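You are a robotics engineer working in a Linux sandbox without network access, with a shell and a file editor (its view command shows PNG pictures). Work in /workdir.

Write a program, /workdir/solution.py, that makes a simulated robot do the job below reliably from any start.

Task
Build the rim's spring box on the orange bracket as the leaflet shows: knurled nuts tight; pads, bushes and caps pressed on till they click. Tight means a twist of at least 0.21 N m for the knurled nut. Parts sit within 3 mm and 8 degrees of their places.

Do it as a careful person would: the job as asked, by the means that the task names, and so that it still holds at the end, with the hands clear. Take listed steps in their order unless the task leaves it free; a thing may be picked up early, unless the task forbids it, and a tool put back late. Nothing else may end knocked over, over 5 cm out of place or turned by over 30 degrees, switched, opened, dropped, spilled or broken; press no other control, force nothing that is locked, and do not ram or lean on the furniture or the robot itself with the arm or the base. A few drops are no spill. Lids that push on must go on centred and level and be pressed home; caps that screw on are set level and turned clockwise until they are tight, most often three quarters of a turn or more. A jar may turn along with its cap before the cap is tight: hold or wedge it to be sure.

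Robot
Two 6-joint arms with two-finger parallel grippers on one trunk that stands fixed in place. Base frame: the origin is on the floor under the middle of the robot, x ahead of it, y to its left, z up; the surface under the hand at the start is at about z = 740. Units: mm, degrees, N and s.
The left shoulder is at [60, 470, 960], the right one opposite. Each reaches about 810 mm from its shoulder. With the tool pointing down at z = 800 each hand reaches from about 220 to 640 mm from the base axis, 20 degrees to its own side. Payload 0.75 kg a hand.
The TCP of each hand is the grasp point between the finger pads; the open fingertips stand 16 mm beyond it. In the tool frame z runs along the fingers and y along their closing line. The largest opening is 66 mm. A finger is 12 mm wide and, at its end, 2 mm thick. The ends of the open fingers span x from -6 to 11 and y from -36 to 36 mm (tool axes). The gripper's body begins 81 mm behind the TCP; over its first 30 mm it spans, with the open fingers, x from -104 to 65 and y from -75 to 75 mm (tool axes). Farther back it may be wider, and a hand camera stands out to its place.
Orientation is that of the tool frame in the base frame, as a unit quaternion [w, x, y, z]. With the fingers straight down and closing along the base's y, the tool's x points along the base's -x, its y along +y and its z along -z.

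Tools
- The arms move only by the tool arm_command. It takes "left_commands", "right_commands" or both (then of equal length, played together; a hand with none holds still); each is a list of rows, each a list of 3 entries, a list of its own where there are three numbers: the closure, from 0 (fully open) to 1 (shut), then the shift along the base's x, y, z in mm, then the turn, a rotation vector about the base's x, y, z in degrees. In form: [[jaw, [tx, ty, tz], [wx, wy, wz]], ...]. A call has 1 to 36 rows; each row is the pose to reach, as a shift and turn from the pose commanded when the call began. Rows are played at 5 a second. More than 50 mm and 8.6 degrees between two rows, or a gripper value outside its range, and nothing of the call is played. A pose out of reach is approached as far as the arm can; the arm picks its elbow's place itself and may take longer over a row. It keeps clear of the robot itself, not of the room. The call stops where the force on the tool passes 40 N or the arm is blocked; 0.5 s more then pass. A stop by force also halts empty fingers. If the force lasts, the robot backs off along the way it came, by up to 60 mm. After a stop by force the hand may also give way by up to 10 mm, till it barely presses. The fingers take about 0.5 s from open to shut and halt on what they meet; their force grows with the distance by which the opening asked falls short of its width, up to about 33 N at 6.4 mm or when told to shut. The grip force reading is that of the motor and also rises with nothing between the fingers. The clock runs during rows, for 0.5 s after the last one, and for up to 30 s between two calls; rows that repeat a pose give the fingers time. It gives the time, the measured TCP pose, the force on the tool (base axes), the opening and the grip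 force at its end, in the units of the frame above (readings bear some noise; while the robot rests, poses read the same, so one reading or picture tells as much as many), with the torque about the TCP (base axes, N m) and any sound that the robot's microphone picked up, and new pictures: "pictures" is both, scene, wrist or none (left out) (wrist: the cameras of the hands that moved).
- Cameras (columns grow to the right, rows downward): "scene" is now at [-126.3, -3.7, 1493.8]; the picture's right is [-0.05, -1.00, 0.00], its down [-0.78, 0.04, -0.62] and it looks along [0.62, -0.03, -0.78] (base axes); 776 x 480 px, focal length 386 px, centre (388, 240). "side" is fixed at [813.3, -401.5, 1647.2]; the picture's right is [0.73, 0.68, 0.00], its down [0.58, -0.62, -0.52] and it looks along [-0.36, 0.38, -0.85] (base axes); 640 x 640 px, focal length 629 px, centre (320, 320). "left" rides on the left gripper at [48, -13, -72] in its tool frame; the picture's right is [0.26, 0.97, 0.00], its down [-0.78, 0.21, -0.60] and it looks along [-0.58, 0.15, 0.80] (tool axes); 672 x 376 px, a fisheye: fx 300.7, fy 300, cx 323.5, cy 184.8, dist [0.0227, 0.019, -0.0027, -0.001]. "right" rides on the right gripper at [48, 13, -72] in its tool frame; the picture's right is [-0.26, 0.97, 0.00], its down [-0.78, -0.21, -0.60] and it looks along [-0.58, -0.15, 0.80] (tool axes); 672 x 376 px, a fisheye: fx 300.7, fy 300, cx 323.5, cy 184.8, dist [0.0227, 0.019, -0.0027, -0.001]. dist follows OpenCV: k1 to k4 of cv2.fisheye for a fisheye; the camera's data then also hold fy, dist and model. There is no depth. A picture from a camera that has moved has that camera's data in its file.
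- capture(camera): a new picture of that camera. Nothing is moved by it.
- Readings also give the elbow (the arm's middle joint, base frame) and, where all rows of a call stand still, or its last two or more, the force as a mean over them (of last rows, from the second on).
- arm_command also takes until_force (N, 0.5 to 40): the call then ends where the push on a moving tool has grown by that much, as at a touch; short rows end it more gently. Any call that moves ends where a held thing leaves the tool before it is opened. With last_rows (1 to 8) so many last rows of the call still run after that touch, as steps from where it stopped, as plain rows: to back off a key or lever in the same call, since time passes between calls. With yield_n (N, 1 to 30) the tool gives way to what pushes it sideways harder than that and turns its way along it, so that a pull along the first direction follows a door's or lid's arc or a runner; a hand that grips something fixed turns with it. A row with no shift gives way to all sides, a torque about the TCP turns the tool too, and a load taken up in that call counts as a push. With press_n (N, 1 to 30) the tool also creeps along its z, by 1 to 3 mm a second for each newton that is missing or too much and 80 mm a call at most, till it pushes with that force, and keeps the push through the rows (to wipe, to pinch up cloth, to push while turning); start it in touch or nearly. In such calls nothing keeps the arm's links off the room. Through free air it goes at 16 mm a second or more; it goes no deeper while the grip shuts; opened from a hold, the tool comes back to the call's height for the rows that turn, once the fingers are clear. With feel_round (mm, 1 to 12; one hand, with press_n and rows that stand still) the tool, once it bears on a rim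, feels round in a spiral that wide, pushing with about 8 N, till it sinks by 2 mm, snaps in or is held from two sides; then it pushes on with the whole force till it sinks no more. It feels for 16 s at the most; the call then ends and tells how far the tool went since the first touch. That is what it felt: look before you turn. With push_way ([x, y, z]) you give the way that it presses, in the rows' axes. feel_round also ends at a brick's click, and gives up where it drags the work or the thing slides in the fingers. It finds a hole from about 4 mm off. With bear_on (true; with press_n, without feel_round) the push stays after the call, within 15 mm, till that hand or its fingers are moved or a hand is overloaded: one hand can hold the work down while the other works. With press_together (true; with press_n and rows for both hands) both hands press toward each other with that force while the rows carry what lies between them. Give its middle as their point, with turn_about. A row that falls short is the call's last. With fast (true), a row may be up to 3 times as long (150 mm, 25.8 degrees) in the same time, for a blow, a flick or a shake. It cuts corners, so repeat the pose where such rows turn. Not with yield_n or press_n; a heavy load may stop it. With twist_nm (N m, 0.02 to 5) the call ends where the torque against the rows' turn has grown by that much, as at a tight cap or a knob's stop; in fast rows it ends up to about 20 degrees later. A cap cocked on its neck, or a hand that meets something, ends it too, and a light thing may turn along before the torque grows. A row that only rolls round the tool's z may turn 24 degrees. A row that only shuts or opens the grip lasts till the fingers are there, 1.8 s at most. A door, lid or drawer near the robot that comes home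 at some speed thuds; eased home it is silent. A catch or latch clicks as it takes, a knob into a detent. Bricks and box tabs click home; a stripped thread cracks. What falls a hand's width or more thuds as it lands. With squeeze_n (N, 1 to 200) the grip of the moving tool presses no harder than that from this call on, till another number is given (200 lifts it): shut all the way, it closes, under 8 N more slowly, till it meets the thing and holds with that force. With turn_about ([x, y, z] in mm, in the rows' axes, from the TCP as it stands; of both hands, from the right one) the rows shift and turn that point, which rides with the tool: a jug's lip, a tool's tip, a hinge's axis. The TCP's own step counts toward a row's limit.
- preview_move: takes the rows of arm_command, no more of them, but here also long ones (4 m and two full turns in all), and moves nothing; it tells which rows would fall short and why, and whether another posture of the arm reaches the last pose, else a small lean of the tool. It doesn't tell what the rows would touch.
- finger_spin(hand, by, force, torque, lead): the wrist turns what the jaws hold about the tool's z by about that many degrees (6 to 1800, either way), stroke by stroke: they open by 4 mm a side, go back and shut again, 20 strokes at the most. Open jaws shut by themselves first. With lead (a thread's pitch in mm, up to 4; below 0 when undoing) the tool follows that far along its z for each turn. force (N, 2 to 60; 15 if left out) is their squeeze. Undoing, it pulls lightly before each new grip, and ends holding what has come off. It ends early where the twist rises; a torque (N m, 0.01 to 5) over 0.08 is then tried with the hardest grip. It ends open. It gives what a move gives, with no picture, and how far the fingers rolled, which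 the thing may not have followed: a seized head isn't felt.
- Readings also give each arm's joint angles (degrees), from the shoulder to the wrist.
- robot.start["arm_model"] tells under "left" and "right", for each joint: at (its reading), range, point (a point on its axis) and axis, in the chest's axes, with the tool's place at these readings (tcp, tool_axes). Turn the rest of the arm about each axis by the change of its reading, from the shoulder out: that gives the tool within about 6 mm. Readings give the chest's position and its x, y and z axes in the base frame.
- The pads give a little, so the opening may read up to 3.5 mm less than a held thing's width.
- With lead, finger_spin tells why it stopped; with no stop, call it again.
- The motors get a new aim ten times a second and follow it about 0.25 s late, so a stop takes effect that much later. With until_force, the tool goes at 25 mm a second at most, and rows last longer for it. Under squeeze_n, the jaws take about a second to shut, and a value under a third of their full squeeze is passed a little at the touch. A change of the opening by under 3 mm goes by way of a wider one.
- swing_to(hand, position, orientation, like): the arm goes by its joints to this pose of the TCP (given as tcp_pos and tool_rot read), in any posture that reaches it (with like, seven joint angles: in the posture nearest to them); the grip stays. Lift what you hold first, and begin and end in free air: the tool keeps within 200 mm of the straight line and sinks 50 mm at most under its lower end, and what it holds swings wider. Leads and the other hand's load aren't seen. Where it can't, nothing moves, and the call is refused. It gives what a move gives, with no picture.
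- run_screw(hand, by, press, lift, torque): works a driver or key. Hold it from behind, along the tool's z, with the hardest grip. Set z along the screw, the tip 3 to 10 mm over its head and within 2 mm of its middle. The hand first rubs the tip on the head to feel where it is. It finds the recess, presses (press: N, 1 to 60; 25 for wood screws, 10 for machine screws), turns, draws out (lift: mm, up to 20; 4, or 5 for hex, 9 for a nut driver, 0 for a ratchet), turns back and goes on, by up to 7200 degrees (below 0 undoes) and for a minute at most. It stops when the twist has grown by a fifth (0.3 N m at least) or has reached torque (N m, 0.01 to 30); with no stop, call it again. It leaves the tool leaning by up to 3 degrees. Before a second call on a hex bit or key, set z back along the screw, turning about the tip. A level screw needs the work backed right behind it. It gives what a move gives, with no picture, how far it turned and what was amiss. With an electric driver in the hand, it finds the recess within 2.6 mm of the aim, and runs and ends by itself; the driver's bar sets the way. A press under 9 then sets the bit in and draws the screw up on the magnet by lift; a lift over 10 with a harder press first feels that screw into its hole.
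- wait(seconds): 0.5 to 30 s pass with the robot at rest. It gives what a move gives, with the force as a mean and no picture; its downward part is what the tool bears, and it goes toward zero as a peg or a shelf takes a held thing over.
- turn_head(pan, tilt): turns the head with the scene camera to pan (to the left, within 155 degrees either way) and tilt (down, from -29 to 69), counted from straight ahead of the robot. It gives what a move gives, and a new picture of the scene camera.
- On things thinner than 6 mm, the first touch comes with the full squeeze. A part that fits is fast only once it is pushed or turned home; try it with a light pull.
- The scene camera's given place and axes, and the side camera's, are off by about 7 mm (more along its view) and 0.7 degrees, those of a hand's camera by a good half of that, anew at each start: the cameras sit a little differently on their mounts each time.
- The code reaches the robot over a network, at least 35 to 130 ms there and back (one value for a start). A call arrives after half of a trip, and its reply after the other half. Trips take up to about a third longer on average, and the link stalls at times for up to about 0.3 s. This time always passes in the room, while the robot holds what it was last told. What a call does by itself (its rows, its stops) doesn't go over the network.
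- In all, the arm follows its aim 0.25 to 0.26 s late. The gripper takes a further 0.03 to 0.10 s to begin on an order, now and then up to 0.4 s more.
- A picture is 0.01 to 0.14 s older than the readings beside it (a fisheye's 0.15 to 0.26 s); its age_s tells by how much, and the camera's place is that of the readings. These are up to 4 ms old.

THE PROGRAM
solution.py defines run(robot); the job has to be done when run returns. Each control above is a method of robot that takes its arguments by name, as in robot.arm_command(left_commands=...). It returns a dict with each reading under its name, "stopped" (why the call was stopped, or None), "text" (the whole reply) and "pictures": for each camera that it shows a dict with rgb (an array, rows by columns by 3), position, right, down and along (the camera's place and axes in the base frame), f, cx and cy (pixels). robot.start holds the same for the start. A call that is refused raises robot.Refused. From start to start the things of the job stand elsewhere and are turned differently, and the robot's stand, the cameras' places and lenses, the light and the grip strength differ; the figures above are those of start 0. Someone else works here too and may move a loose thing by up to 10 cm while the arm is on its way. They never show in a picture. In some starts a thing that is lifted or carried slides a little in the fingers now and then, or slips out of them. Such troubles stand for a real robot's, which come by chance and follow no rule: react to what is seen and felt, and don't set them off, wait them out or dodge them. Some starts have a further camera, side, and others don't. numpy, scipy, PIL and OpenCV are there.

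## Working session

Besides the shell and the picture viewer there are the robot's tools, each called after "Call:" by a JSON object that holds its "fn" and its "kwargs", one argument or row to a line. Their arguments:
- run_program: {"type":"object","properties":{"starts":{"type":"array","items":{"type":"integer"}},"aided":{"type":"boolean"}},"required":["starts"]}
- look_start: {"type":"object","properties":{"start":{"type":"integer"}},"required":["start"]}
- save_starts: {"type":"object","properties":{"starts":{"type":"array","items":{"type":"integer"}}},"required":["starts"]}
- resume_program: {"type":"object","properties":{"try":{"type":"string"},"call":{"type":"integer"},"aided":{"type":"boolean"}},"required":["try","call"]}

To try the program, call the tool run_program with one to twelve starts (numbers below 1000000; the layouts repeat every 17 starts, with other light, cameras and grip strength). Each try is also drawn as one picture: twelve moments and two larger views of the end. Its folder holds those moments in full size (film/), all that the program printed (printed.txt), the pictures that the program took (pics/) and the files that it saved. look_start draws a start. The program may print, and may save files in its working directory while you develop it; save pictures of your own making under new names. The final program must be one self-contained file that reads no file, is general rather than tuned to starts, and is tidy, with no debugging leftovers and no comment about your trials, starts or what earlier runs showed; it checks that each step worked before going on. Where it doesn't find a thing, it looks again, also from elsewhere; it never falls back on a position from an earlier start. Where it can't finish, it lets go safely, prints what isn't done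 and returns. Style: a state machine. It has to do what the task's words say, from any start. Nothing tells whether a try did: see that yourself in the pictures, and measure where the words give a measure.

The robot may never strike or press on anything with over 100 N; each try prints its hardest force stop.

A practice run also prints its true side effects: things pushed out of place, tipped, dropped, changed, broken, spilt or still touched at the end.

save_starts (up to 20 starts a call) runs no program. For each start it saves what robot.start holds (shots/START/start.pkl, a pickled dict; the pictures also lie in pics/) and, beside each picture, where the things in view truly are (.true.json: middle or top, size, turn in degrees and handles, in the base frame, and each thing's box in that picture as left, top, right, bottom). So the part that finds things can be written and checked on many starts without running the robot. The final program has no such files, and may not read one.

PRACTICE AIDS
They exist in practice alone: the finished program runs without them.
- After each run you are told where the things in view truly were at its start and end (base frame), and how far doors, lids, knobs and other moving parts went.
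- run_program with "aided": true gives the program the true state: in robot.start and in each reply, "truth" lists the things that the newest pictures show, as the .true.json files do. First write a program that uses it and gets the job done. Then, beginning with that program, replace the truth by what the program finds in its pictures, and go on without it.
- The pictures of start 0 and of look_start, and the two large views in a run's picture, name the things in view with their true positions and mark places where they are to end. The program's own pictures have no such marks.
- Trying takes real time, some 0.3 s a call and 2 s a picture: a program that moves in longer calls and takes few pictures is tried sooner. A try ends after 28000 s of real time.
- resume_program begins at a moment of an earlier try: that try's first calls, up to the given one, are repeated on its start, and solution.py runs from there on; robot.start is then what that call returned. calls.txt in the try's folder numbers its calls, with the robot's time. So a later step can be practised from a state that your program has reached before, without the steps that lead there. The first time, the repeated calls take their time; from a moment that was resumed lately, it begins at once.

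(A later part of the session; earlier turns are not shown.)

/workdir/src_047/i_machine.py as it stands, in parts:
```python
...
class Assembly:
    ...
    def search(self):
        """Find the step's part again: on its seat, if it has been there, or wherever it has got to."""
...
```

```bash
cd /workdir; W=170 ./L 047_start31 "CKPT 15 " "  part |sight|settle|in hand" | awk '/==== SECURE nut/{p=1} p' | head -120 | cut -c1-170
```

```text
717 ==== SECURE nut
718 play 8 cmd [57. 38.9 55.1 0.2 74.1 1.9] q [57.4 40.8 58.2 1. 74.4 1.8] sag [-0.4 -1.5 -2.7 -0.9 -0.1 0.3] 556 [0.2, 0.1, -3.7]
719 play 15 cmd [57.3 26. 77.9 -0.4 71.4 57.8] q [57.3 27.2 81.4 2.1 69.4 56.4] sag [-0.4 -0.9 -2.6 -0.7 -0.6 0.] 496 [4.3, 6.6, -0.4]
720 roll -148 q [59.2 27. 81.5 -3.2 69.8 -86.9] [-0.08, 0.1, -0.03] [4.3, 6.5, -1.0] 43.6
721 roll 160 q [57.1 26.6 82.4 2.5 68.6 68.1] [-0.03, -0.02, 0.04] [3.9, 6.2, -1.7] 43.6
722 roll 20 q [57.2 25.9 83.6 2.3 67. 88.5] [-0.07, 0.03, 0.03] [3.8, 6.3, -1.0] 43.6
722 true up [5.5 -2.8] [-0.95, 2.52] [-1. -0.9 -2.9 0. 0.8 -0.6]
723 roll 2 q [57.1 25.8 83.8 2.4 66.7 90.1] [-0.13, 0.06, 0.03] [5.0, 6.7, -1.5] 43.6
724 roll -160 q [57.1 25.7 83.7 2.4 66.8 -69.5] [0.11, -0.08, -0.03] [2.0, 2.5, -2.3] 43.6
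725 roll -20 q [57.1 25.7 83.7 2.3 66.8 -89.1] [-0.09, 0.08, -0.04] [3.3, 5.8, -1.1] 43.6
725 true up [-0.1 0.1] [-0.02, 0.04] [-1. -0.9 -3. -0. 0.9 -0.6]
726 roll 148 q [57.1 25.7 83.7 2.3 67.2 58.] [0.11, -0.12, 0.0] [0.1, 0.9, -1.9] 43.6
727 play 17 cmd [56.5 48.6 46.3 1.3 84.3 -1.2] q [57.2 46.5 53.5 1.3 79.9 -0.5] sag [-1. -0.9 -3. -0. 0.9 -0.6] 565 [0.3, 1.2, 1.9]
729 roll -154 q [57.2 46.7 53.7 1.5 79.6 -154.7] [-0.11, -0.02, 0.01] [-0.8, 0.0, 0.7] 43.6
730 play 8 cmd [56.6 51.9 46.1 2.3 82.4 -155.2] q [57.3 49.7 54. 2.3 77.6 -154.9] sag [-0.8 1.2 -6. 0.2 3.9 -0.6] 564 [-4.8, -8.1, 0.4]
731 play 10 cmd [56.7 51.9 46. 1.6 83.2 -155.2] q [57.3 49.6 53.7 1.8 78. -155.1] sag [-0.7 1.2 -7. -0.1 4.7 -0.4] 565 [1.4, 1.0, 2.2]
732 play 10 cmd [56.8 52. 45.2 2.1 83.7 -154.9] q [57.4 50.2 52.1 2.2 79.4 -154.9] sag [-0.7 1.3 -7.9 -0. 5.2 -0.2] 568 [0.6, -0.2, 1.4]
733 play 3 cmd [56.7 51.2 44.5 1.9 84. -154.5] q [57.4 50.2 52.5 1.7 79. -154.6] sag [-0.7 1. -7.6 -0.2 4.8 0.] 567 [1.9, 3.1, -2.1]
734 play 10 cmd [56.6 51.7 45.4 2. 83.3 -154.8] q [57.4 49.9 52. 2.1 79.5 -154.7] sag [-0.7 1. -7.6 -0.1 4.8 -0.] 568 [-1.0, 0.3, 1.0]
735 play 5 cmd [56.6 51.7 45.4 2. 83.3 -154.8] q [57.4 49.8 52.6 2.1 78.7 -154.8] sag [-0.7 0.9 -7.2 -0.3 4.3 -0.] 567 [1.4, 1.9, 5.3]
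735 nut gap 26.8 [21. 28.1 87.]
736 play 4 cmd [56.6 52. 45.6 2. 83.3 -154.8] q [57.4 49.8 52.6 2.1 78.7 -154.8] sag [-0.7 0.9 -7.2 -0.3 4.3 -0.] 567 [0.5, 1.8, 8.5]
737 roll 160 q [57.3 50.3 51.8 1.7 78.7 5.] [-0.17, 0.03, 0.05] [4.2, 5.7, 5.0] 26.5
738 roll 110 q [57. 50.1 52.4 1.9 79.5 114.4] [0.05, -0.19, 0.05] [-0.7, -3.0, 7.3] 26.5
739 play 3 cmd [56.3 51. 45.2 1.6 83.7 114.4] q [57. 50.2 52.3 1.8 79.6 114.7] sag [-0.7 0.9 -7.2 -0.3 4.3 -0.] 568 [-2.1, -1.8, -4.0]
740 play 3 cmd [56.3 51. 45.2 1.6 83.7 114.4] q [57. 50.1 52.5 1.8 79.4 114.7] sag [-0.7 0.9 -7.2 -0.3 4.3 -0.] 567 [-0.4, -2.0, -0.2]
742 roll -160 q [57. 50.2 52.7 1.6 79. -45.] [0.08, -0.06, 0.0] [-0.6, 0.4, -1.8] 43.7
743 roll -109 q [57. 50.1 52.8 1.8 79.1 -154.5] [-0.13, 0.01, 0.01] [2.4, 3.1, -1.1] 43.7
744 play 10 cmd [56.6 50.8 47.5 2.3 81.8 -154.6] q [57.1 48.5 54.9 2.5 76.8 -154.5] sag [-0.7 0.9 -7.2 -0.3 4.3 -0.] 562 [0.4, 1.4, 3.0]
745 play 5 cmd [56.6 50.8 47.5 2.3 81.8 -154.6] q [57.1 48.8 54.7 2.4 77.1 -154.3] sag [-0.6 1.2 -7.7 -0.3 5. 0.] 563 [-4.5, -7.0, 1.8]
745 nut gap 26.5 [22.8 27.6 86.4]
746 play 4 cmd [56.6 51.1 47.7 2.3 81.8 -154.6] q [57.1 49. 54.2 2.5 77.6 -154.4] sag [-0.6 1.2 -7.7 -0.3 5. 0.] 564 [-5.5, -9.6, 6.0]
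747 roll 160 q [57.2 49.3 53.9 2. 77.2 5.3] [0.08, -0.26, 0.02] [0.6, 0.0, 1.3] 26.5
748 roll 110 q [57. 49.4 53.8 2.2 77.8 114.6] [0.02, -0.2, 0.02] [2.3, 3.1, 7.0] 26.5
749 play 3 cmd [56.4 50.5 46.1 1.9 82.8 114.7] q [57.1 49.3 53.9 2.1 77.7 114.7] sag [-0.6 1.2 -7.7 -0.3 5. 0.] 564 [-4.1, -5.8, -6.6]
750 play 3 cmd [56.4 50.5 46.1 1.9 82.8 114.7] q [57.1 49.3 53.9 1.9 77.7 114.8] sag [-0.6 1.2 -7.7 -0.3 5. 0.] 565 [-1.3, -3.0, -0.6]
752 roll -160 q [57.1 49.5 53.3 1.7 78.4 -44.7] [0.15, -0.08, -0.04] [-1.6, -3.4, -1.2] 43.6
753 roll -110 q [57.1 49.4 53.6 2. 78. -154.6] [-0.13, 0.04, 0.0] [2.7, 3.7, 0.3] 43.6
754 play 3 cmd [56.5 50.5 45.9 2.5 83.4 -154.6] q [57.2 49.3 53.2 2.3 78.6 -154.7] sag [-0.6 1.2 -7.7 -0.3 5. 0.] 566 [-2.2, -4.2, -0.6]
755 play 5 cmd [56.5 50.5 45.9 2.5 83.4 -154.6] q [57.1 49.3 53.2 2.6 78.7 -154.6] sag [-0.6 1.2 -7.7 -0.2 4.7 0.] 566 [-1.5, -3.3, 0.6]
755 nut gap 26.9 [22.7 28.1 88.5]
756 roll 160 q [57.1 49.3 53.3 2.3 78.2 5.6] [0.07, 0.04, 0.06] [3.9, 6.0, 0.0] 26.9
757 roll 110 q [57. 49.3 53.5 2.3 78.4 114.9] [0.29, -0.14, -0.02] [-3.2, -4.4, 0.3] 26.9
758 play 3 cmd [56.5 50.5 45.9 2.5 83.4 115.] q [57. 49.3 53.5 2.1 78.5 115.] sag [-0.6 1.2 -7.7 -0.2 4.7 0.] 565 [1.5, 3.8, 0.4]
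760 roll -160 q [57.2 49.2 53.3 2.5 78.8 -44.6] [-0.15, 0.12, 0.03] [3.3, 5.8, 0.9] 43.8
761 roll -110 q [57.2 49.4 53.6 2.8 78.7 -154.6] [-0.07, -0.01, 0.0] [0.8, 1.6, -1.5] 43.8
762 play 3 cmd [56.6 50.6 45.8 2.4 83.5 -154.4] q [57.4 49.4 53.5 2.3 78.8 -154.3] sag [-0.6 1.2 -7.7 -0.2 4.7 0.] 565 [-0.3, -1.1, -1.6]
763 play 3 cmd [56.7 50.5 45.8 2.1 83.5 -154.3] q [57.3 49.3 53.6 2.2 78.8 -154.3] sag [-0.6 1.2 -7.7 -0.1 4.6 -0.1] 565 [-2.7, -4.4, -2.2]
764 play 5 cmd [56.7 50.5 45.8 2.1 83.5 -154.3] q [57.3 49.3 53.6 2.1 78.8 -154.2] sag [-0.6 1.2 -7.7 -0.2 4.5 -0.1] 565 [-1.0, -1.8, -0.4]
764 nut gap 26.5 [21.6 27.6 86.5]
765 roll 160 q [57.2 49.4 53.4 1.8 78.7 5.5] [0.19, 0.2, 0.01] [2.9, 2.7, -0.5] 26.5
766 roll 109 q [57. 49.6 53.2 2. 79.8 114.6] [0.22, -0.22, 0.07] [-7.9, -12.7, -0.5] 26.5
767 play 3 cmd [56.7 50.5 45.8 2.1 83.5 115.] q [57.3 49.6 53.2 2. 78.9 114.9] sag [-0.6 1.2 -7.7 -0.2 4.5 -0.1] 566 [3.8, 4.8, -0.8]
769 roll -160 q [57.4 49.5 53.4 1.9 78.7 -44.5] [-0.08, 0.03, 0.06] [4.4, 5.8, -1.1] 43.9
770 roll -110 q [57.5 49.6 53.1 2.2 79. -154.5] [0.1, -0.08, -0.05] [-3.1, -2.7, -1.0] 43.9
771 play 3 cmd [56.8 50.7 45.4 1.6 84.6 -154.4] q [57.4 49.4 53.4 1.8 79.1 -154.7] sag [-0.6 1.2 -7.7 -0.2 4.5 -0.1] 565 [4.9, 6.8, -0.1]
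772 play 3 cmd [56.8 50.6 45.7 1.6 84.7 -154.3] q [57.4 49.4 53.6 1.6 79.5 -154.4] sag [-0.6 1.2 -7.7 -0.3 4.9 0.] 565 [3.6, 5.9, -0.3]
773 play 5 cmd [56.8 50.6 45.7 1.6 84.7 -154.3] q [57.4 49.4 53.5 1.7 79.6 -154.3] sag [-0.6 1.2 -7.7 -0.2 4.9 0.] 565 [4.4, 6.2, -0.5]
773 nut gap 26.9 [21.8 27.3 85.6]
774 roll 160 q [57.2 49.5 53.5 1.7 79.7 5.6] [0.17, 0.18, 0.05] [3.4, 2.0, -0.5] 26.8
775 roll 109 q [57.2 49.7 53.2 1.5 80.8 115.] [0.15, -0.05, 0.01] [-4.7, -9.2, 1.3] 26.9
776 play 3 cmd [56.8 50.6 45.7 1.6 84.7 115.] q [57.4 49.5 52.6 1.7 80.7 115.2] sag [-0.6 1.2 -7.7 -0.2 4.9 0.] 567 [2.5, 4.6, -1.0]
778 roll -160 q [57.5 49.5 52.9 1.4 80.3 -44.2] [0.1, -0.1, -0.02] [-2.7, -3.7, -1.4] 43.8
779 roll -110 q [57.5 49.5 53. 1.8 80.1 -154.5] [0.14, -0.14, 0.01] [-3.1, -4.9, -0.6] 43.8
780 play 3 cmd [56.8 50.7 45.3 1.3 86.2 -154.3] q [57.5 49.5 52.4 1.3 81.7 -154.3] sag [-0.6 1.2 -7.7 -0.2 4.9 0.] 567 [-4.0, -6.9, -1.1]
781 play 8 cmd [56.2 49. 50.6 2.7 80.6 -155.4] q [57.1 47.3 57.1 2.9 76.2 -155.1] sag [-0.6 1.2 -7.7 -0.2 4.6 -0.1] 558 [1.0, 1.5, 2.5]
782 play 3 cmd [56.4 48.2 49.9 2.1 81.9 -155.1] q [57.1 47.4 57. 2.2 77. -155.1] sag [-0.7 0.9 -7.2 -0.4 4.7 -0.1] 558 [4.0, 6.4, -1.8]
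783 play 5 cmd [56.4 48.2 49.9 2.1 81.9 -155.1] q [57.2 47.4 57.3 2.2 76.9 -155.] sag [-0.7 0.9 -7.2 -0.4 4.7 -0.1] 558 [4.2, 6.7, -0.6]
783 nut gap 26.9 [21.6 27.5 86.1]
784 roll 160 q [57. 47.5 57.2 1.8 77.2 4.8] [0.01, 0.11, 0.06] [0.2, 0.3, -1.1] 26.9
785 roll 110 q [56.8 47.5 57.2 2. 77.9 114.7] [0.06, -0.15, 0.05] [-4.1, -7.5, 0.3] 26.9
786 play 3 cmd [56.4 48.2 49.9 2.1 81.9 115.] q [57. 47.6 56.2 2. 78.3 115.2] sag [-0.7 0.9 -7.2 -0.4 4.7 -0.1] 560 [-3.6, -5.5, -1.8]
788 roll -160 q [57.2 47.5 56.8 1.8 77.5 -44.2] [0.1, -0.04, 0.01] [1.7, 0.3, -2.1] 43.9
789 roll -110 q [57.2 47.4 57.2 2. 77.1 -154.6] [-0.18, 0.09, 0.01] [5.6, 9.1, -0.9] 43.9
790 play 3 cmd [56.4 48.3 50. 1.6 82.9 -154.5] q [57.2 47.5 57. 1.6 78.2 -154.3] sag [-0.7 0.9 -7.2 -0.4 4.7 -0.1] 558 [-1.1, -0.8, -1.7]
791 play 5 cmd [56.4 48.3 50. 1.6 82.9 -154.5] q [57.2 47.4 57.1 1.7 78.2 -154.4] sag [-0.7 0.9 -7.2 -0.2 4.5 -0.2] 558 [3.5, 6.1, -0.5]
791 nut gap 26.7 [22.1 27.5 86.8]
792 roll 160 q [57. 47.5 56.9 1.7 78.4 5.2] [0.35, 0.05, 0.01] [-2.6, -5.9, 0.0] 26.6
793 roll 110 q [57. 47.7 56.6 1.7 79.1 114.8] [-0.01, -0.09, 0.05] [1.2, 2.3, 0.3] 26.5
794 play 3 cmd [56.4 48.3 50. 1.6 82.9 115.] q [57.1 47.6 56.9 1.8 78.7 115.3] sag [-0.7 0.9 -7.2 -0.2 4.5 -0.2] 559 [-0.4, -0.3, -1.1]
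796 roll -160 q [57.2 47.6 56.7 1.5 78.5 -44.3] [-0.17, 0.07, -0.01] [3.8, 5.4, -1.2] 43.6
797 roll -110 q [57.2 47.6 56.6 1.8 78.6 -154.5] [0.02, 0.01, 0.01] [0.7, -0.2, -1.0] 43.6
798 play 3 cmd [56.4 48.5 49.3 1.7 84. -154.6] q [57.2 47.7 56.4 1.7 79.3 -154.3] sag [-0.7 0.9 -7.2 -0.2 4.5 -0.2] 559 [-2.4, -2.5, -1.7]
799 play 9 cmd [56.2 47.3 54. 2.2 79.2 -155.2] q [57.1 46.2 59.7 2.4 75.5 -154.8] sag [-0.7 0.9 -7.2 -0.2 4.5 -0.3] 553 [0.4, -1.2, 1.4]
800 play 3 cmd [56.3 46.6 53.2 1.9 80.2 -154.8] q [57.1 46.1 60.1 1.8 74.9 -154.8] sag [-0.8 0.3 -6.6 -0.3 4.1 -0.3] 552 [4.1, 6.2, -0.3]
801 play 10 cmd [56.1 46.7 54.6 2.2 79.3 -155.1] q [56.8 45. 60.9 2.3 75.1 -155.] sag [-0.8 0.3 -6.6 -0.2 4.6 -0.2] 550 [1.3, 1.8, 2.0]
802 play 3 cmd [56.2 45.7 54.2 2.6 79.6 -155.1] q [56.8 45.1 60.8 2.5 75.1 -155.] sag [-0.7 0.6 -6.7 -0.3 4.5 -0.1] 550 [3.4, 4.6, -0.3]
803 play 5 cmd [56.2 45.7 54.2 2.6 79.6 -155.1] q [56.8 45. 60.9 2.7 75.1 -155.2] sag [-0.7 0.6 -6.7 -0.2 4.4 -0.2] 550 [2.0, 2.7, 0.0]
803 nut gap 26.6 [22.2 27.1 90.9]
804 roll 160 q [56.7 45.2 60.7 2.4 75.3 4.9] [0.06, 0.2, 0.04] [1.8, 3.5, -0.2] 26.7
805 roll 110 q [56.5 45.2 60.6 2.5 75.9 113.9] [0.08, -0.09, 0.17] [-1.4, -3.2, 0.2] 26.7
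806 play 3 cmd [56.2 45.7 54.2 2.6 79.6 115.] q [56.7 45.2 60.6 2.6 75.9 115.1] sag [-0.7 0.6 -6.7 -0.2 4.4 -0.2] 551 [0.3, -0.6, -1.0]
808 roll -160 q [56.8 45.2 60.5 2.4 75.6 -44.4] [0.06, 0.05, -0.04] [-0.9, 0.3, -0.9] 44.6
809 roll -110 q [56.8 45.2 60.8 2.7 75.5 -154.3] [0.16, -0.07, 0.0] [-2.1, -2.2, -1.6] 44.6
810 play 3 cmd [56.2 45.8 54.1 2.6 80.4 -154.4] q [56.8 45.2 60.8 2.6 75.5 -154.4] sag [-0.7 0.6 -6.7 -0.2 4.4 -0.2] 550 [4.2, 5.6, -0.9]
811 play 3 cmd [56.2 45.8 54.1 2.5 80.6 -154.3] q [56.8 45.1 60.5 2.6 76.1 -154.5] sag [-0.7 0.6 -6.7 -0.2 4.5 -0.1] 551 [0.8, 0.3, -1.9]
812 play 8 cmd [56.5 46.5 55.5 2. 78.7 -154.] q [57.1 45. 61.5 2.2 74.6 -154.] sag [-0.7 0.6 -6.7 -0.3 4.4 0.] 549 [1.4, 1.7, 2.8]
813 play 3 cmd [56.4 45.6 55. 1.7 79.5 -153.7] q [57.1 45.1 61.3 1.6 75.6 -153.8] sag [-0.7 0.6 -6.5 -0.3 4.3 0.1] 549 [-2.8, -4.0, -1.8]
814 play 3 cmd [56.4 45.7 54.7 1.8 79.4 -153.6] q [57.1 45. 61.5 1.8 74.9 -153.5] sag [-0.7 0.6 -6.5 -0.2 4. 0.1] 549 [1.5, 2.7, -2.2]
815 play 5 cmd [56.4 45.7 54.7 1.8 79.4 -153.6] q [57. 45. 61.3 1.9 75.1 -153.6] sag [-0.7 0.6 -6.5 -0.2 4.1 -0.1] 549 [-1.4, -4.8, -0.2]
815 nut gap 26.5 [22.5 27.5 88.7]
816 SAID stopped in row 3 (right hand): the torque grew by the amount asked; the commanded pose is now the measured one
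816 roll 160 q [57.1 45. 61.3 1.9 75.3 -147.3] [0.2, -0.07, -0.09] [-4.1, -7.7, 0.9] 26.2
817 roll 4 q [57.2 45. 61.3 1.6 75.3 -145.9] [0.27, 0.08, 0.32] [-1.7, -4.0, 0.5] 26.2
818 roll 2 q [57.2 45. 61.4 1.7 75.2 -144.5] [-0.23, 0.14, 0.39] [2.0, 2.7, 6.9] 26.2
818 TORQUE [0.0, 0.33, 0.38] 0.356 TRUE [348.0,-12.0,829.0]
819 play 3 cmd [56.4 45.6 54.8 1.7 79.5 -141.3] q [57.1 45. 61.3 1.7 75.1 -141.9] sag [-0.7 0.6 -6.5 -0.2 4.1 -0.1] 549 [-0.3, 1.2, 0.0]
819 ==== CHECK nut
820 play 8 cmd [56.4 42.3 50.8 1.3 85.4 -141.7] q [57.1 42. 59.3 1.4 80.2 -142.2] sag [-0.7 0.6 -6.5 -0.2 4.1 -0.1] 553 [0.4, 1.1, -3.8]
821 part [-0.3 0. -1.2 -0.1 -0.3 0.] share 0.95 cover 1.0 72 v358_part
821 INSPECT nut [-0.3 0. -1.2 -0.1 -0.3 0.] 0.95 1.0 TRUE [348.0,-12.0,829.0]
821 ==== NEXT nut
821 CKPT 16 call 821
821 ==== FETCH nut
821 hold nut tool [0. 0. 18.] 1.0
822 play 20 cmd [35. 22.7 84.2 1.7 71.8 -51.8] q [35.6 23.4 89.3 2. 68. -53.] sag [-0.7 1.3 -8. 0. 5. 0.4] 471 [6.5, 4.3, -0.1]
823 play 15 cmd [18.4 29.1 94.1 1.7 57.2 0.8] q [18.3 29.2 98.8 1.9 52.6 -0.8] sag [-0.7 1.3 -8. 0. 5. 0.4] 437 [0.1, 0.2, 2.1]
824 part [0.1 0.1 -0. 0. 0. 0.] share 0.88 cover 0.94 97 v360_part
825 play 7 cmd [19.7 27.1 97.1 1.2 55.2 2.2] q [19.4 28.6 101.4 1.3 51. 0.8] sag [0.2 -1. -5.2 -0.4 4.9 1.8] 428 [6.3, 2.4, -2.5]
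826 part [-0.2 0.2 -0. -0. 0. 0.] share 0.92 cover 0.82 101 v362_part
```

```bash
cd /workdir; for d in runs/04[567]_*; do awk -v d=$(basename $d) '/==== FIT/{name=$0; sub(/.*FIT /,"",name)} /MISSED/{c=7; printf "\n%s %s: ", d, name} c>0 && /MISSED|felt|in hand|WATCH|SAID|====|TROUBLE|feed /{s=$0; sub(/^\[[^]]*\]/,"",s); gsub(/  +/," ",s); printf "%s |", substr(s,1,120); c--; if ($0 ~ /====|feed/) c=0}' $d/log.txt; done | sed 's/SAID//; s/\[ /[/g' | cut -c1-420
```

```text
045_start0 bush:  MISSED at [1.1 0.4 4.2] |  the left tool went since the first touch: [0.4, -1.5, -4.0] | heard: snap | stopped in row 3 (left hand): it sank  | felt [-0.4 -0. 0.2] | in hand bush [-0.2 0.1 -0.2 0. 0.3 0. ] 0.8 | ==== FIX bush |
045_start1 pad:  MISSED at [-1.2 1.6 8.2] |  the left tool went since the first touch: [-1.0, 1.5, -7.8] | heard: snap | stopped in row 3 (left hand): it sank  | felt [-0.1 -0. 0.4] | in hand pad [0.1 0. -0. -0. -0. 0. ] 0.95 | ==== FIX pad |
045_start12 bush:  MISSED at [1.9 -0.3 4. ] |  the left tool went since the first touch: [-1.1, 2.4, -3.9] | heard: snap | stopped in row 3 (left hand): it sank  | felt [-0.7 0.7 0.1] | in hand bush [-0.3 -0. -0. 0. -0.2 -0. ] 0.82 | ==== FIX bush |
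045_start12 pad:  MISSED at [-1.4 1.1 7.4] |  the left tool went since the first touch: [-1.7, 0.8, -7.8] | heard: snap | stopped in row 3 (left hand): it sank  | felt [0.5 -0.3 -0.3] | in hand pad [-0.1 -0. 0. -0. 0.2 0. ] 0.97 | ==== FIX pad |
045_start13 bush:  MISSED at [-0.7 0.3 3.7] |  the left tool went since the first touch: [-0.3, 0.1, -3.4] | heard: snap | stopped in row 3 (left hand): it sank  | felt [-0.9 0.8 0.2] | in hand bush [-0.1 0.1 -0.7 0. 0. 0. ] 0.86 | ==== FIX bush |
045_start14 pad:  MISSED at [-3.1 1.7 7.4] |  the left tool went since the first touch: [-3.6, 1.9, -7.3] | heard: snap | stopped in row 3 (left hand): it sank  | felt [0.4 -0.7 -0.2] | in hand pad [0. -0. -0.2 0. -0.1 -0. ] 0.96 | ==== FIX pad |
045_start14 rocker:  MISSED at [-0.5 -0.7 89.7] |  the left tool went since the first touch: [-2.2, 0.3, -2.0] | stopped in row 3 (left hand): it sank and bears agai | felt [-3. -0.1 87.7] | in hand rocker [-0.6 -0.4 0.2 -1.5 -0.2 0.1] 0.39 | feed 102.0 [-1.3 2.7 93.8] [1. 0.3 0.1] [2.9, -6.1, -7.4] |
045_start14 rocker:  MISSED at [-2.5 -0.6 87.2] |  the left tool went since the first touch: [-2.9, 0.0, -2.8] | stopped in row 3 (left hand): it sank and bears agai | felt [-5.6 0.1 84.5] | in hand rocker [-0.3 -0.3 0.1 -0.4 0. 0.5] 0.38 | ==== FIX rocker |
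045_start15 pad:  MISSED at [0.7 -1.1 7.9] |  the left tool went since the first touch: [1.4, -1.7, -8.0] | heard: snap | stopped in row 3 (left hand): it sank  | felt [0.1 -0.1 -0. ] | in hand pad [0. -0. -0.3 -0. 0.1 0. ] 0.94 | ==== FIX pad |
045_start15 pin cap:  MISSED at [-0.5 3.5 8.2] |  the left tool went since the first touch: [0.7, -5.6, 1.1] | stopped in row 3 (left hand): it sank and bears again | felt [0.2 2.8 2.7] | in hand pin cap [0.1 -0. -0. 0. -0.1 0. ] 0.8 | ==== FIX pin cap |
045_start4 pad:  MISSED at [-1.8 1.3 8.6] |  the left tool went since the first touch: [-1.7, 1.7, -8.1] | heard: snap | stopped in row 3 (left hand): it sank  | felt [-0.6 -0.5 0.4] | in hand pad [-0.3 0. -0.5 -0. 0.1 -0. ] 0.91 | ==== FIX pad |
045_start4 rocker:  MISSED at [-0.5 -0.6 86.1] |  the left tool went since the first touch: [-0.7, 2.0, -83.2] | felt [-2.4 2. 2.5] | in hand rocker [-0.1 -0.1 0.1 -0.9 -0.8 -0.2] 0.83 | ==== FIX rocker |
045_start5 pad:  MISSED at [0.5 2. 9.5] |  the left tool went since the first touch: [-0.4, 1.9, -7.8] | heard: snap | stopped in row 3 (left hand): it sank  | felt [-0.5 0. 1.4] | in hand pad [0.1 -0. -0.3 -0.1 0.2 0. ] 0.97 | ==== FIX pad |
045_start5 nut:  MISSED at [-0.5 -0.1 13.5] |  the right tool went since the first touch: [0.7, 1.3, -1.5] | stopped in row 3 (right hand): it sank and bears aga | felt [1. 0.1 -2.4] | in hand nut [0.5 -0.1 0.2 -0. 0. 0. ] 0.54 | ==== FIX nut |
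045_start7 washer:  MISSED at [-0.9 0.3 19.7] |  the right tool went since the first touch: [1.0, 0.5, -23.8] | stopped in row 3 (right hand): it sank and bears ag | felt [0.1 -0.7 -3.8] | in hand washer [0.3 -0.1 -0.6 -0. 0.2 0. ] 0.81 | ==== FIX washer |
045_start9 pad:  MISSED at [0. 2.6 8.5] |  the left tool went since the first touch: [-1.3, 2.3, -7.9] | heard: snap | stopped in row 3 (left hand): it sank  | felt [-0.3 0.1 0.8] | in hand pad [0.1 -0.1 -0.3 -0. 0. 0. ] 0.94 | ==== FIX pad |
047_start19 bush:  MISSED at [2.3 -0.7 4.4] |  the left tool went since the first touch: [-0.9, 2.0, -4.5] | heard: snap | stopped in row 3 (left hand): it sank  | felt [-0.2 0. -0.3] | in hand bush [-0.3 0. -0.2 0. -0.1 -0. ] 0.85 | ==== FIX bush |
047_start20 bush:  MISSED at [0. 1.1 1.9] |  the left tool went since the first touch: [0.4, -0.3, -0.9] | heard: snap | stopped in row 3 (left hand): it sank  | felt [-0.1 0.7 1. ] | in hand bush [-0.1 0. 0. 0. 0.3 -0. ] 0.81 | ==== FIX bush |
047_start20 nut:  MISSED at [2.2 0.1 14.6] |  the right tool went since the first touch: [-0.4, -0.9, -10.5] | stopped in row 3 (right hand): it sank and bears  | felt [1.5 0.2 4.1] | in hand nut [0. -0. -0. 0. 0. 0.] 0.27 | ==== FIX nut |
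047_start21 thread cap:  MISSED at [-0.5 -0.5 8.4] |  the right tool went since the first touch: [0.2, 0.2, -1.1] | heard: snap | stopped in row 3 (right hand): it sank | felt [0.6 0.1 0.6] | in hand thread cap [-0. 0. -0. -0. -0.1 -0. ] 0.86 | ==== FIX thread cap |
047_start22 pad:  MISSED at [-1.6 2. 7.9] |  the left tool went since the first touch: [-3.5, 4.1, -7.8] | heard: snap | stopped in row 3 (left hand): it sank  | felt [1.3 -2.7 0.2] | in hand pad [-0. -0. -0.2 -0. -0. 0. ] 0.94 | ==== FIX pad |
047_start23 washer:  MISSED at [2.3 -0.2 19.2] |  the right tool went since the first touch: [0.4, -0.1, -4.5] | stopped in row 3 (right hand): it sank and bears ag | felt [2.6 -0.7 14.7] | in hand washer [0.9 -0. 0.1 -0. 0.1 0. ] 0.36 | ==== FIX washer |
047_start23 nut:  MISSED at [2.3 -0. 15.2] |  the right tool went since the first touch: [-0.9, -2.2, -15.8] | stopped in row 3 (right hand): it sank and bears  | felt [-0.3 -0.4 -0.5] | in hand nut [-1. 0.1 0.8 0. 0.2 -0. ] 0.52 | ==== FIX nut |
047_start24 cup:  MISSED at [0.2 0.7 83.5] |  the left tool went since the first touch: [0.0, -0.2, -59.4] | felt [-0.2 0.1 23.7] | in hand cup [0.2 -0. -0.2 0. -0.2 0. ] 0.66 | ==== FIX cup |
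047_start24 keeper:  MISSED at [-0.5 -0.2 33. ] |  the right tool went since the first touch: [0.5, 1.1, -39.3] | stopped in row 3 (right hand): it sank and bears ag | felt [0.8 -0.1 -6.4] | in hand keeper [-0.5 -0. -0.2 0. 0. 0. ] 0.72 | ==== FIX keeper |
047_start25 pin:  MISSED at [1.1 -0.7 -50.3] |  the right tool went since the first touch: [1.6, 8.5, 0.3] | stopped in row 3 (right hand): it sank and bears agai | felt [1.5 -2.8 -41.8] | in hand pin [-0.1 0.1 -0.4 0. -0.3 -0.1] 0.81 | ==== FIX pin |
047_start27 pad:  MISSED at [1.2 -3. 7.3] |  the left tool went since the first touch: [2.9, -3.2, -5.5] | stopped in row 3 (left hand): it sank and bears agai | felt [-1.2 -0.1 1.7] | in hand pad [-1. 0. -0.2 0. -0.1 -0. ] 0.99 | ==== FIX pad |
047_start27 keeper:  MISSED at [-0.8 -0.5 34.6] |  the right tool went since the first touch: [1.4, 1.9, -36.5] | stopped in row 3 (right hand): it sank and bears ag | felt [1.4 -0.4 -1.6] | in hand keeper [-0.5 -0. -0.5 0. -0. 0. ] 0.65 | ==== FIX keeper |
047_start27 thread cap:  MISSED at [-0.7 0.5 8.7] |  the right tool went since the first touch: [1.8, 0.8, -8.7] | heard: snap | stopped in row 3 (right hand): it sank | felt [1. -0.6 0.2] | in hand thread cap [0.1 -0. -0.2 0. -0.1 0. ] 0.9 | ==== FIX thread cap |
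047_start28 bush:  MISSED at [2.6 -0.3 3.8] |  the left tool went since the first touch: [-1.3, 2.6, -4.0] | heard: snap | stopped in row 3 (left hand): it sank  | felt [-0. 0.3 -0.1] | in hand bush [0.1 0. -0.2 -0. -0.1 0. ] 0.84 | ==== FIX bush |
047_start28 pin cap:  MISSED at [-1.6 5.7 7.9] |  the left tool went since the first touch: [0.0, -6.5, 1.4] | felt [-0.1 5.7 0.7] | in hand pin cap [-0. 0. 0.1 -0. 0. -0. ] 0.88 | ==== FIX pin cap |
047_start28 pin cap:  MISSED at [-1.3 6. 6.4] |  the left tool went since the first touch: [-0.6, -9.1, -2.1] | felt [-3.1 5.8 -3.2] | in hand pin cap [0.3 -0. -0.2 0. -0.3 0. ] 0.83 | ==== FIX pin cap |
047_start28 washer:  MISSED at [-1. 0.5 20.2] |  the right tool went since the first touch: [2.1, 1.4, -21.4] | stopped in row 3 (right hand): it sank and bears ag | felt [1.2 -0.5 -1.1] | in hand washer [0.4 0.1 0.6 0. -0.1 -0. ] 0.68 | ==== FIX washer |
047_start31 pad:  MISSED at [-0.3 -0.5 5.9] |  the left tool went since the first touch: [0.2, -0.1, -0.8] | heard: snap | stopped in row 3 (left hand): it sank  | felt [-0.5 -0. 1.6] | in hand pad [0.1 -0. -0.2 -0. -0.1 0. ] 0.94 | ==== FIX pad |
047_start31 washer:  MISSED at [-0. 0.2 19. ] |  the right tool went since the first touch: [-3.6, -4.3, 0.1] | felt [-4.3 0.4 -2.7] | in hand washer [0.2 -0.2 -0.5 -0. 0.3 0. ] 0.79 | ==== FIX washer |
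```

```bash
cd /workdir; cat > dev/t_entry.py <<'E'
import sys,re,glob,collections
import numpy as np
st=collections.defaultdict(list); sh=collections.defaultdict(list); lu=collections.defaultdict(list)
for run in sys.argv[1:]:
  for d in glob.glob(f'/workdir/runs/{run}_*'):
    name=None; last=None; lastlu=None
    for l in open(d+'/log.txt'):
        m=re.search(r'==== (\w+) (.*)',l)
        if m:
            if m[1]=='FIX' and name and last is not None: st[name].append((round(float(np.hypot(*last[:2])),1),d[-7:])); lu[name].append(lastlu)
            name=m[2].strip() if m[1]=='FIT' else None; last=None
        if name:
            m=re.search(r'\] (dip|felt|feed [-\d.]+|push \d+ [-\d.]+) \[([^\]]*)\]',l)
            if m: last=np.array([float(x) for x in m[2].replace(',',' ').split()])
            m=re.search(r'in hand .*\] ([\d.]+)',l)
            if m: sh[name].append(float(m[1]))
            m=re.search(r'line up ([\d.]+)',l)
            if m: lastlu=float(m[1])
for k,v in st.items():
    a=np.array([x for x,_ in v]); s=np.array(sh[k])
    print(k,len(a),'lat',np.percentile(a,[50,90]).round(1),sorted(v)[-3:],'| share',np.percentile(s,[1,5,50]).round(2),'| lu',sorted(lu[k])[-3:])
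E
python3 dev/t_entry.py 045 047
```

```text
bush 48 lat [0.5 0.9] [(1.1, 'start30'), (1.2, 'start13'), (1.3, 'start24')] | share [0.57 0.67 0.8 ] | lu [0.7, 0.7, 0.8]
pad 46 lat [0.5 0.8] [(0.9, 'start21'), (1.2, 'start27'), (3.0, 'start22')] | share [0.85 0.87 0.94] | lu [0.9, 0.9, 1.2]
rocker 22 lat [1.3 2.2] [(2.2, '_start9'), (3.1, '_start4'), (5.6, 'start14')] | share [0.39 0.82 0.91] | lu [0.7, 0.8, 1.0]
pin 21 lat [0.8 1.9] [(1.9, '_start5'), (2.1, 'start23'), (3.2, 'start25')] | share [0.71 0.74 0.85] | lu [0.8, 0.8, 1.2]
pin cap 27 lat [0.9 3.3] [(4.1, '_start5'), (5.7, 'start28'), (6.6, 'start28')] | share [0.75 0.8  0.89] | lu [0.7, 0.8, 0.8]
cup 40 lat [0.7 0.9] [(1.2, 'start12'), (1.3, '_start9'), (1.3, 'start18')] | share [0.7  0.76 0.91] | lu [0.8, 0.8, 1.0]
spring 40 lat [1.3 2.4] [(2.4, 'start15'), (2.5, '_start7'), (2.7, 'start30')] | share [0.71 0.76 0.88] | lu [0.8, 0.8, 0.8]
keeper 40 lat [0.6 1.3] [(1.4, '_start4'), (1.5, 'start27'), (1.6, 'start31')] | share [0.27 0.29 0.55] | lu [0.8, 0.8, 1.0]
washer 40 lat [0.6 1.1] [(1.3, 'start28'), (2.7, 'start23'), (4.3, 'start31')] | share [0.7  0.79 0.9 ] | lu [0.8, 0.8, 1.1]
nut 38 lat [0.8 1.2] [(1.3, 'start24'), (1.5, 'start20'), (1.8, 'start15')] | share [0.52 0.58 0.71] | lu [0.8, 0.8, 1.4]
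thread cap 37 lat [0.6 1.6] [(10.1, 'start31'), (15.6, 'start31'), (20.1, 'start31')] | share [0.27 0.4  0.88] | lu [6.3, 8.0, 9.0]
```

```bash
cd /workdir; W=170 ./L 047_start28 "==== FIT pin cap" "  part |sight|play|settle" | awk '/CKPT 7 /{exit} {print}' | head -120 | cut -c1-170
```

```text
364 ==== FIT pin cap
365 place [-26.5 -17.3 -86.5] 24.0
367 part [0.7 -0. -1.2 -0. 0.4 -0.] share 0.87 cover 0.99 75 v173_part
367 in hand pin cap [0.6 -0. -1.2 -0. 0.4 -0.] 0.87
369 part [-0.1 0. 0.1 0. 0. 0.] share 0.94 cover 1.0 81 v175_part
369 in hand pin cap [-0.1 0. 0.1 0. 0. 0.] 0.94
369 line up 1.2 8.2 [-0.4 -0.3 -0.1]
371 part [-0. 0. 0. 0. 0. 0.] share 0.93 cover 1.0 80 v177_part
371 in hand pin cap [-0. 0. 0. 0. 0. 0.] 0.93
371 line up 0.4 8.3 [0.2 -0.2 0.5]
372 feed 3.0 [-1.7 5.4 9.1] [0. 0.3 -0.2] [-4.5, 12.5, 3.7]
373 push 5 11.9 [-1.6 5.7 7.9] [0.2 0.3 -0.1] [-3.8, 11.8, 2.2]
373 MISSED at [-1.6 5.7 7.9]
374 SAID the left tool went since the first touch: [0.0, -6.5, 1.4]
374 felt [-0.1 5.7 0.7]
375 part [-0. 0. 0.1 -0. 0. -0.] share 0.88 cover 1.0 76 v179_part
375 in hand pin cap [-0. 0. 0.1 -0. 0. -0.] 0.88
375 ==== FIX pin cap
376 feed -2.0 [-2.5 4.5 1.2] [0.8 0.2 -0.2] [-1.0, 18.4, 4.4]
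378 push 5 18.5 [-2.8 3.5 -0.3] [0.1 -0.1 -0.2] [-0.8, 18.5, 2.9]
380 push 5 23.0 [-2.3 3.7 -1.] [0.5 -0.1 0.1] [-3.5, 22.9, 1.8]
382 push 5 25.7 [-1.5 4.2 -2.8] [-0.1 -0.4 -0.6] [-3.1, 25.6, 1.1]
384 push 5 27.7 [-1.1 5.5 -3.8] [-0.2 -0.5 -0.6] [-1.4, 27.7, 0.5]
386 push 5 32.3 [-0.1 6.9 -4.3] [-0. -0.5 -0.9] [-3.2, 32.2, 1.5]
386 TROUBLE the pin cap does not click
386 ==== RECOVER pin cap
386 CKPT trouble386 call 386
389 ==== FIT pin cap
396 part [-1. 0.3 39.5 -0.1 -0.1 -0.] share 0.83 cover 0.56 63 v184_part
396 INSPECT pin [-1. 0.3 -4. -0.1 -0.1 -0.] 0.83 0.56 TRUE [284.0,-7.0,771.0]T90
403 push pin [2.5 4.6 -3.9] [-3.7, -9.8, 2.2] TRUE [285.0,-6.0,771.0]T90
405 push pin [5.5 2. -3.] [1.1, -4.6, -4.4] TRUE [286.0,-5.0,771.0]T90
411 part [-0. 0.1 38.9 -0.1 -0.1 0.] share 0.79 cover 0.55 60 v190_part
411 INSPECT pin [-0. 0.1 -4.6 -0.1 -0.1 0.] 0.79 0.55 TRUE [285.0,-7.0,771.0]T90
418 push pin [2.7 4. -4.3] [-3.3, -8.5, 2.2] TRUE [286.0,-6.0,771.0]T90
420 push pin [6.9 1.6 -4.] [-0.3, -4.4, -4.5] TRUE [286.0,-6.0,771.0]T90
423 TROUBLE the pin does not go home
423 ==== RECOVER pin cap
423 CKPT trouble423 call 423
429 laid [-2.5 3.4 1.9 0.3 0.2 0.2] [-5.3, 3.2, 9.3]
439 ==== SEARCH pin cap
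443 survey bracket [314.9 -5.7] 1.6 0.68 0.8
443 survey right tray [470.7 -265.9] 33.5 0.72 0.88
443 survey left tray [396.2 272.9] 10.4 0.84 0.82
443 survey rack [647.1 -251.1] -3.2 0.79 0.86
443 HUNT pin cap [530. 100. 9.] [(0.64, [540.0, 110.0, 0.0])] v197_head
445 LOOK FOR pin cap [540. 110. 0.] 125 [(np.float64(1.19), 'table', [530.0, 108.0, 9.0], [-0.9, 0.5, -0.0])] TRUE [566.0,111.0,749.0]T90 v199_hunt
447 LOOK FOR pin cap [530.1 108. 8.7] 64.25 [(np.float64(1.17), 'table', [530.0, 107.0, 9.0], [-0.8, 0.5, -0.0])] TRUE [566.0,111.0,749.0]T90 v201_hunt
449 LOOK FOR pin cap [530.1 107.5 8.7] 64.25 [(np.float64(1.18), 'table', [529.0, 108.0, 9.0], [-0.9, 0.5, 0.0])] TRUE [566.0,111.0,749.0]T90 v203_hunt
449 ==== NEXT pin cap
449 CKPT 6 call 449
449 ==== FETCH pin cap
454 part [0.6 -0.1 30.2 -0.2 -0.1 0.] share 0.6 cover 0.66 48 v207_part
454 INSPECT pin [0.6 -0.1 -13.3 -0.2 -0.1 0.] 0.6 0.66 TRUE [285.0,-16.0,771.0]T90
461 push pin [1.4 1.5 -8.] [-3.5, -4.5, 1.3] TRUE [285.0,-13.0,771.0]T90
463 push pin [3.2 2.6 -0.5] [-2.5, -6.1, 2.9] TRUE [285.0,-5.0,771.0]T90
467 hold pin cap tool [-7.5 -27.3 -30.] 32.0
469 part [15.8 -0.1 0.5 -0. -0. -1.8] share 0.92 cover 1.0 97 v213_part
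471 part [-0.5 1.3 0.3 0. 0. 0.1] share 0.94 cover 1.0 98 v214_part
474 gap 16.6 32.9
474 off [-1.3 0.6 -0.3]
475 off [-1.3 0.6 -0.3]
475 part [-0.6 0.1 -0.3 -0. -0.1 -0.] share 0.71 cover 0.82 60 v215_part
475 part [-0.6 0.1 -0.3 -0. -0.1 -0.] share 0.69 cover 0.82 59 v216_part
475 in hand pin cap [-0.6 0.1 -0.3 -0. -0.1 -0.] 0.71
476 ==== FIT pin cap
477 place [-26.4 -17.2 -86.5] 23.0
479 part [0.9 -0. -1.4 0. 0.1 0.] share 0.83 cover 0.98 74 v219_part
479 in hand pin cap [0.9 -0. -1.4 0. 0.1 0.] 0.83
482 part [-0.1 0. -0. -0. -0. -0.] share 0.88 cover 0.99 79 v221_part
482 in hand pin cap [-0.1 0. -0. -0. -0. -0.] 0.88
482 line up 0.5 10.0 [-0.2 0.5 1.2]
483 feed 3.0 [-1.4 5.3 7.8] [0. 0.3 0.1] [-4.3, 10.2, 5.4]
484 push 5 12.1 [-1.3 6. 6.4] [0.2 0.5 -0.4] [-3.7, 12.1, 1.6]
484 MISSED at [-1.3 6. 6.4]
485 SAID the left tool went since the first touch: [-0.6, -9.1, -2.1]
485 felt [-3.1 5.8 -3.2]
486 part [0.3 -0. -0.2 0. -0.3 0.] share 0.83 cover 1.0 75 v223_part
486 in hand pin cap [0.3 -0. -0.2 0. -0.3 0.] 0.83
486 ==== FIX pin cap
487 feed -2.0 [-3. 2.8 -0.3] [0.8 0.4 0.3] [1.4, 7.0, -5.0]
489 push 5 11.6 [-2.6 2.4 -0.1] [0.3 0.6 0.2] [-0.4, 11.6, -3.1]
491 push 5 16.0 [-1.6 2.8 -1.1] [0.2 0.4 0.1] [-2.0, 16.0, -3.9]
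493 push 5 20.9 [-0.6 4. -1.3] [0.4 0.4 -0.] [-2.6, 20.9, -4.2]
495 push 5 23.6 [1.1 5.7 -2.3] [-0.4 -0. -0.7] [-2.0, 23.6, -4.4]
497 push 5 25.3 [3.7 9.4 -3.8] [0.5 -0.4 -0.7] [-3.7, 25.3, -2.4]
499 push 5 17.3 [13.6 10.9 -16.2] [1.6 -2.3 -0.9] [0.7, 17.3, -4.5]
501 push 5 23.7 [14.4 11.3 -16.8] [2. -2.3 -1.] [-2.1, 23.7, -4.3]
503 push 5 27.6 [15.1 11.8 -17.] [1.9 -2.3 -1.2] [-4.9, 27.6, -4.3]
505 push 5 31.1 [16.1 12.9 -17.6] [1.8 -2.5 -1.4] [-4.1, 31.1, -6.7]
505 TROUBLE the pin cap does not click
505 ==== RECOVER pin cap
505 CKPT trouble505 call 505
508 ==== FIT pin cap
511 part [-1.1 0.1 4. 0.1 -0.5 -0.] share 0.34 cover 0.78 45 v227_part
511 INSPECT pin [-1.1 0.1 -39.5 0.1 -0.5 -0.] 0.34 0.78 TRUE [283.0,9.0,771.0]T90
518 push pin [1.1 2.2 -0.6] [-4.4, -6.9, 1.9] TRUE [283.0,11.0,771.0]T90
518 place [-26.2 -17.1 -86.6] 23.0
520 part [2. 0.1 -0.1 0. 1. -0.] share 0.92 cover 0.99 89 v231_part
520 in hand pin cap [1.8 0.1 -0. 0. 1. -0.] 0.92
522 part [-0.1 0. 0. 0. 0. 0.] share 0.86 cover 0.96 84 v233_part
522 in hand pin cap [-0.1 0. 0. 0. 0. 0.] 0.86
522 line up 2.0 10.0 [-0. -0. -0.1]
525 part [-0.1 0. 0. 0. 0. 0.] share 0.83 cover 0.94 82 v235_part
525 in hand pin cap [-0.1 0. 0. 0. 0. 0.] 0.83
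525 line up 0.7 6.4 [-0.5 0.2 -0.1]
526 feed 3.0 [-1. 0.8 4.2] [-0.2 0.1 -0.2] [-1.8, 3.5, 2.3]
526 ==== FIX pin cap
527 feed -2.0 [-0.4 0.8 -0.6] [-0.2 -0.2 0.2] [-3.4, 3.9, 2.8]
529 push 5 5.5 [0.2 1.5 -1.8] [-0.3 -0.2 0.1] [-2.2, 5.6, 0.3]
531 push 5 10.6 [0.5 1.7 -2.4] [0.1 -0.1 0.2] [-4.2, 10.7, 0.7]
533 push 5 14.2 [0.5 2.2 -3.1] [0.1 -0. 0.1] [-6.4, 14.4, -1.5]
535 SAID heard: snap
535 push 5 18.6 [1. 3.9 -3.1] [-0.5 -0.1 -0.3] [-8.0, 18.8, -3.9]
538 ==== SECURE pin cap
547 part [0.4 0.1 43.5 -0.1 0. 0.] share 0.87 cover 0.56 66 v239_part
547 INSPECT pin [0.4 0.1 -0. -0.1 0. 0.] 0.87 0.56 TRUE [286.0,16.0,771.0]T90
554 push pin [-0.5 2.9 -0.6] [-2.6, -6.2, 0.8] TRUE [286.0,16.0,771.0]T90
557 ==== CHECK pin cap
559 part [0.2 -0.1 -0.4 0. 0. -0.] share 1.0 cover 1.0 52 v243_part
```

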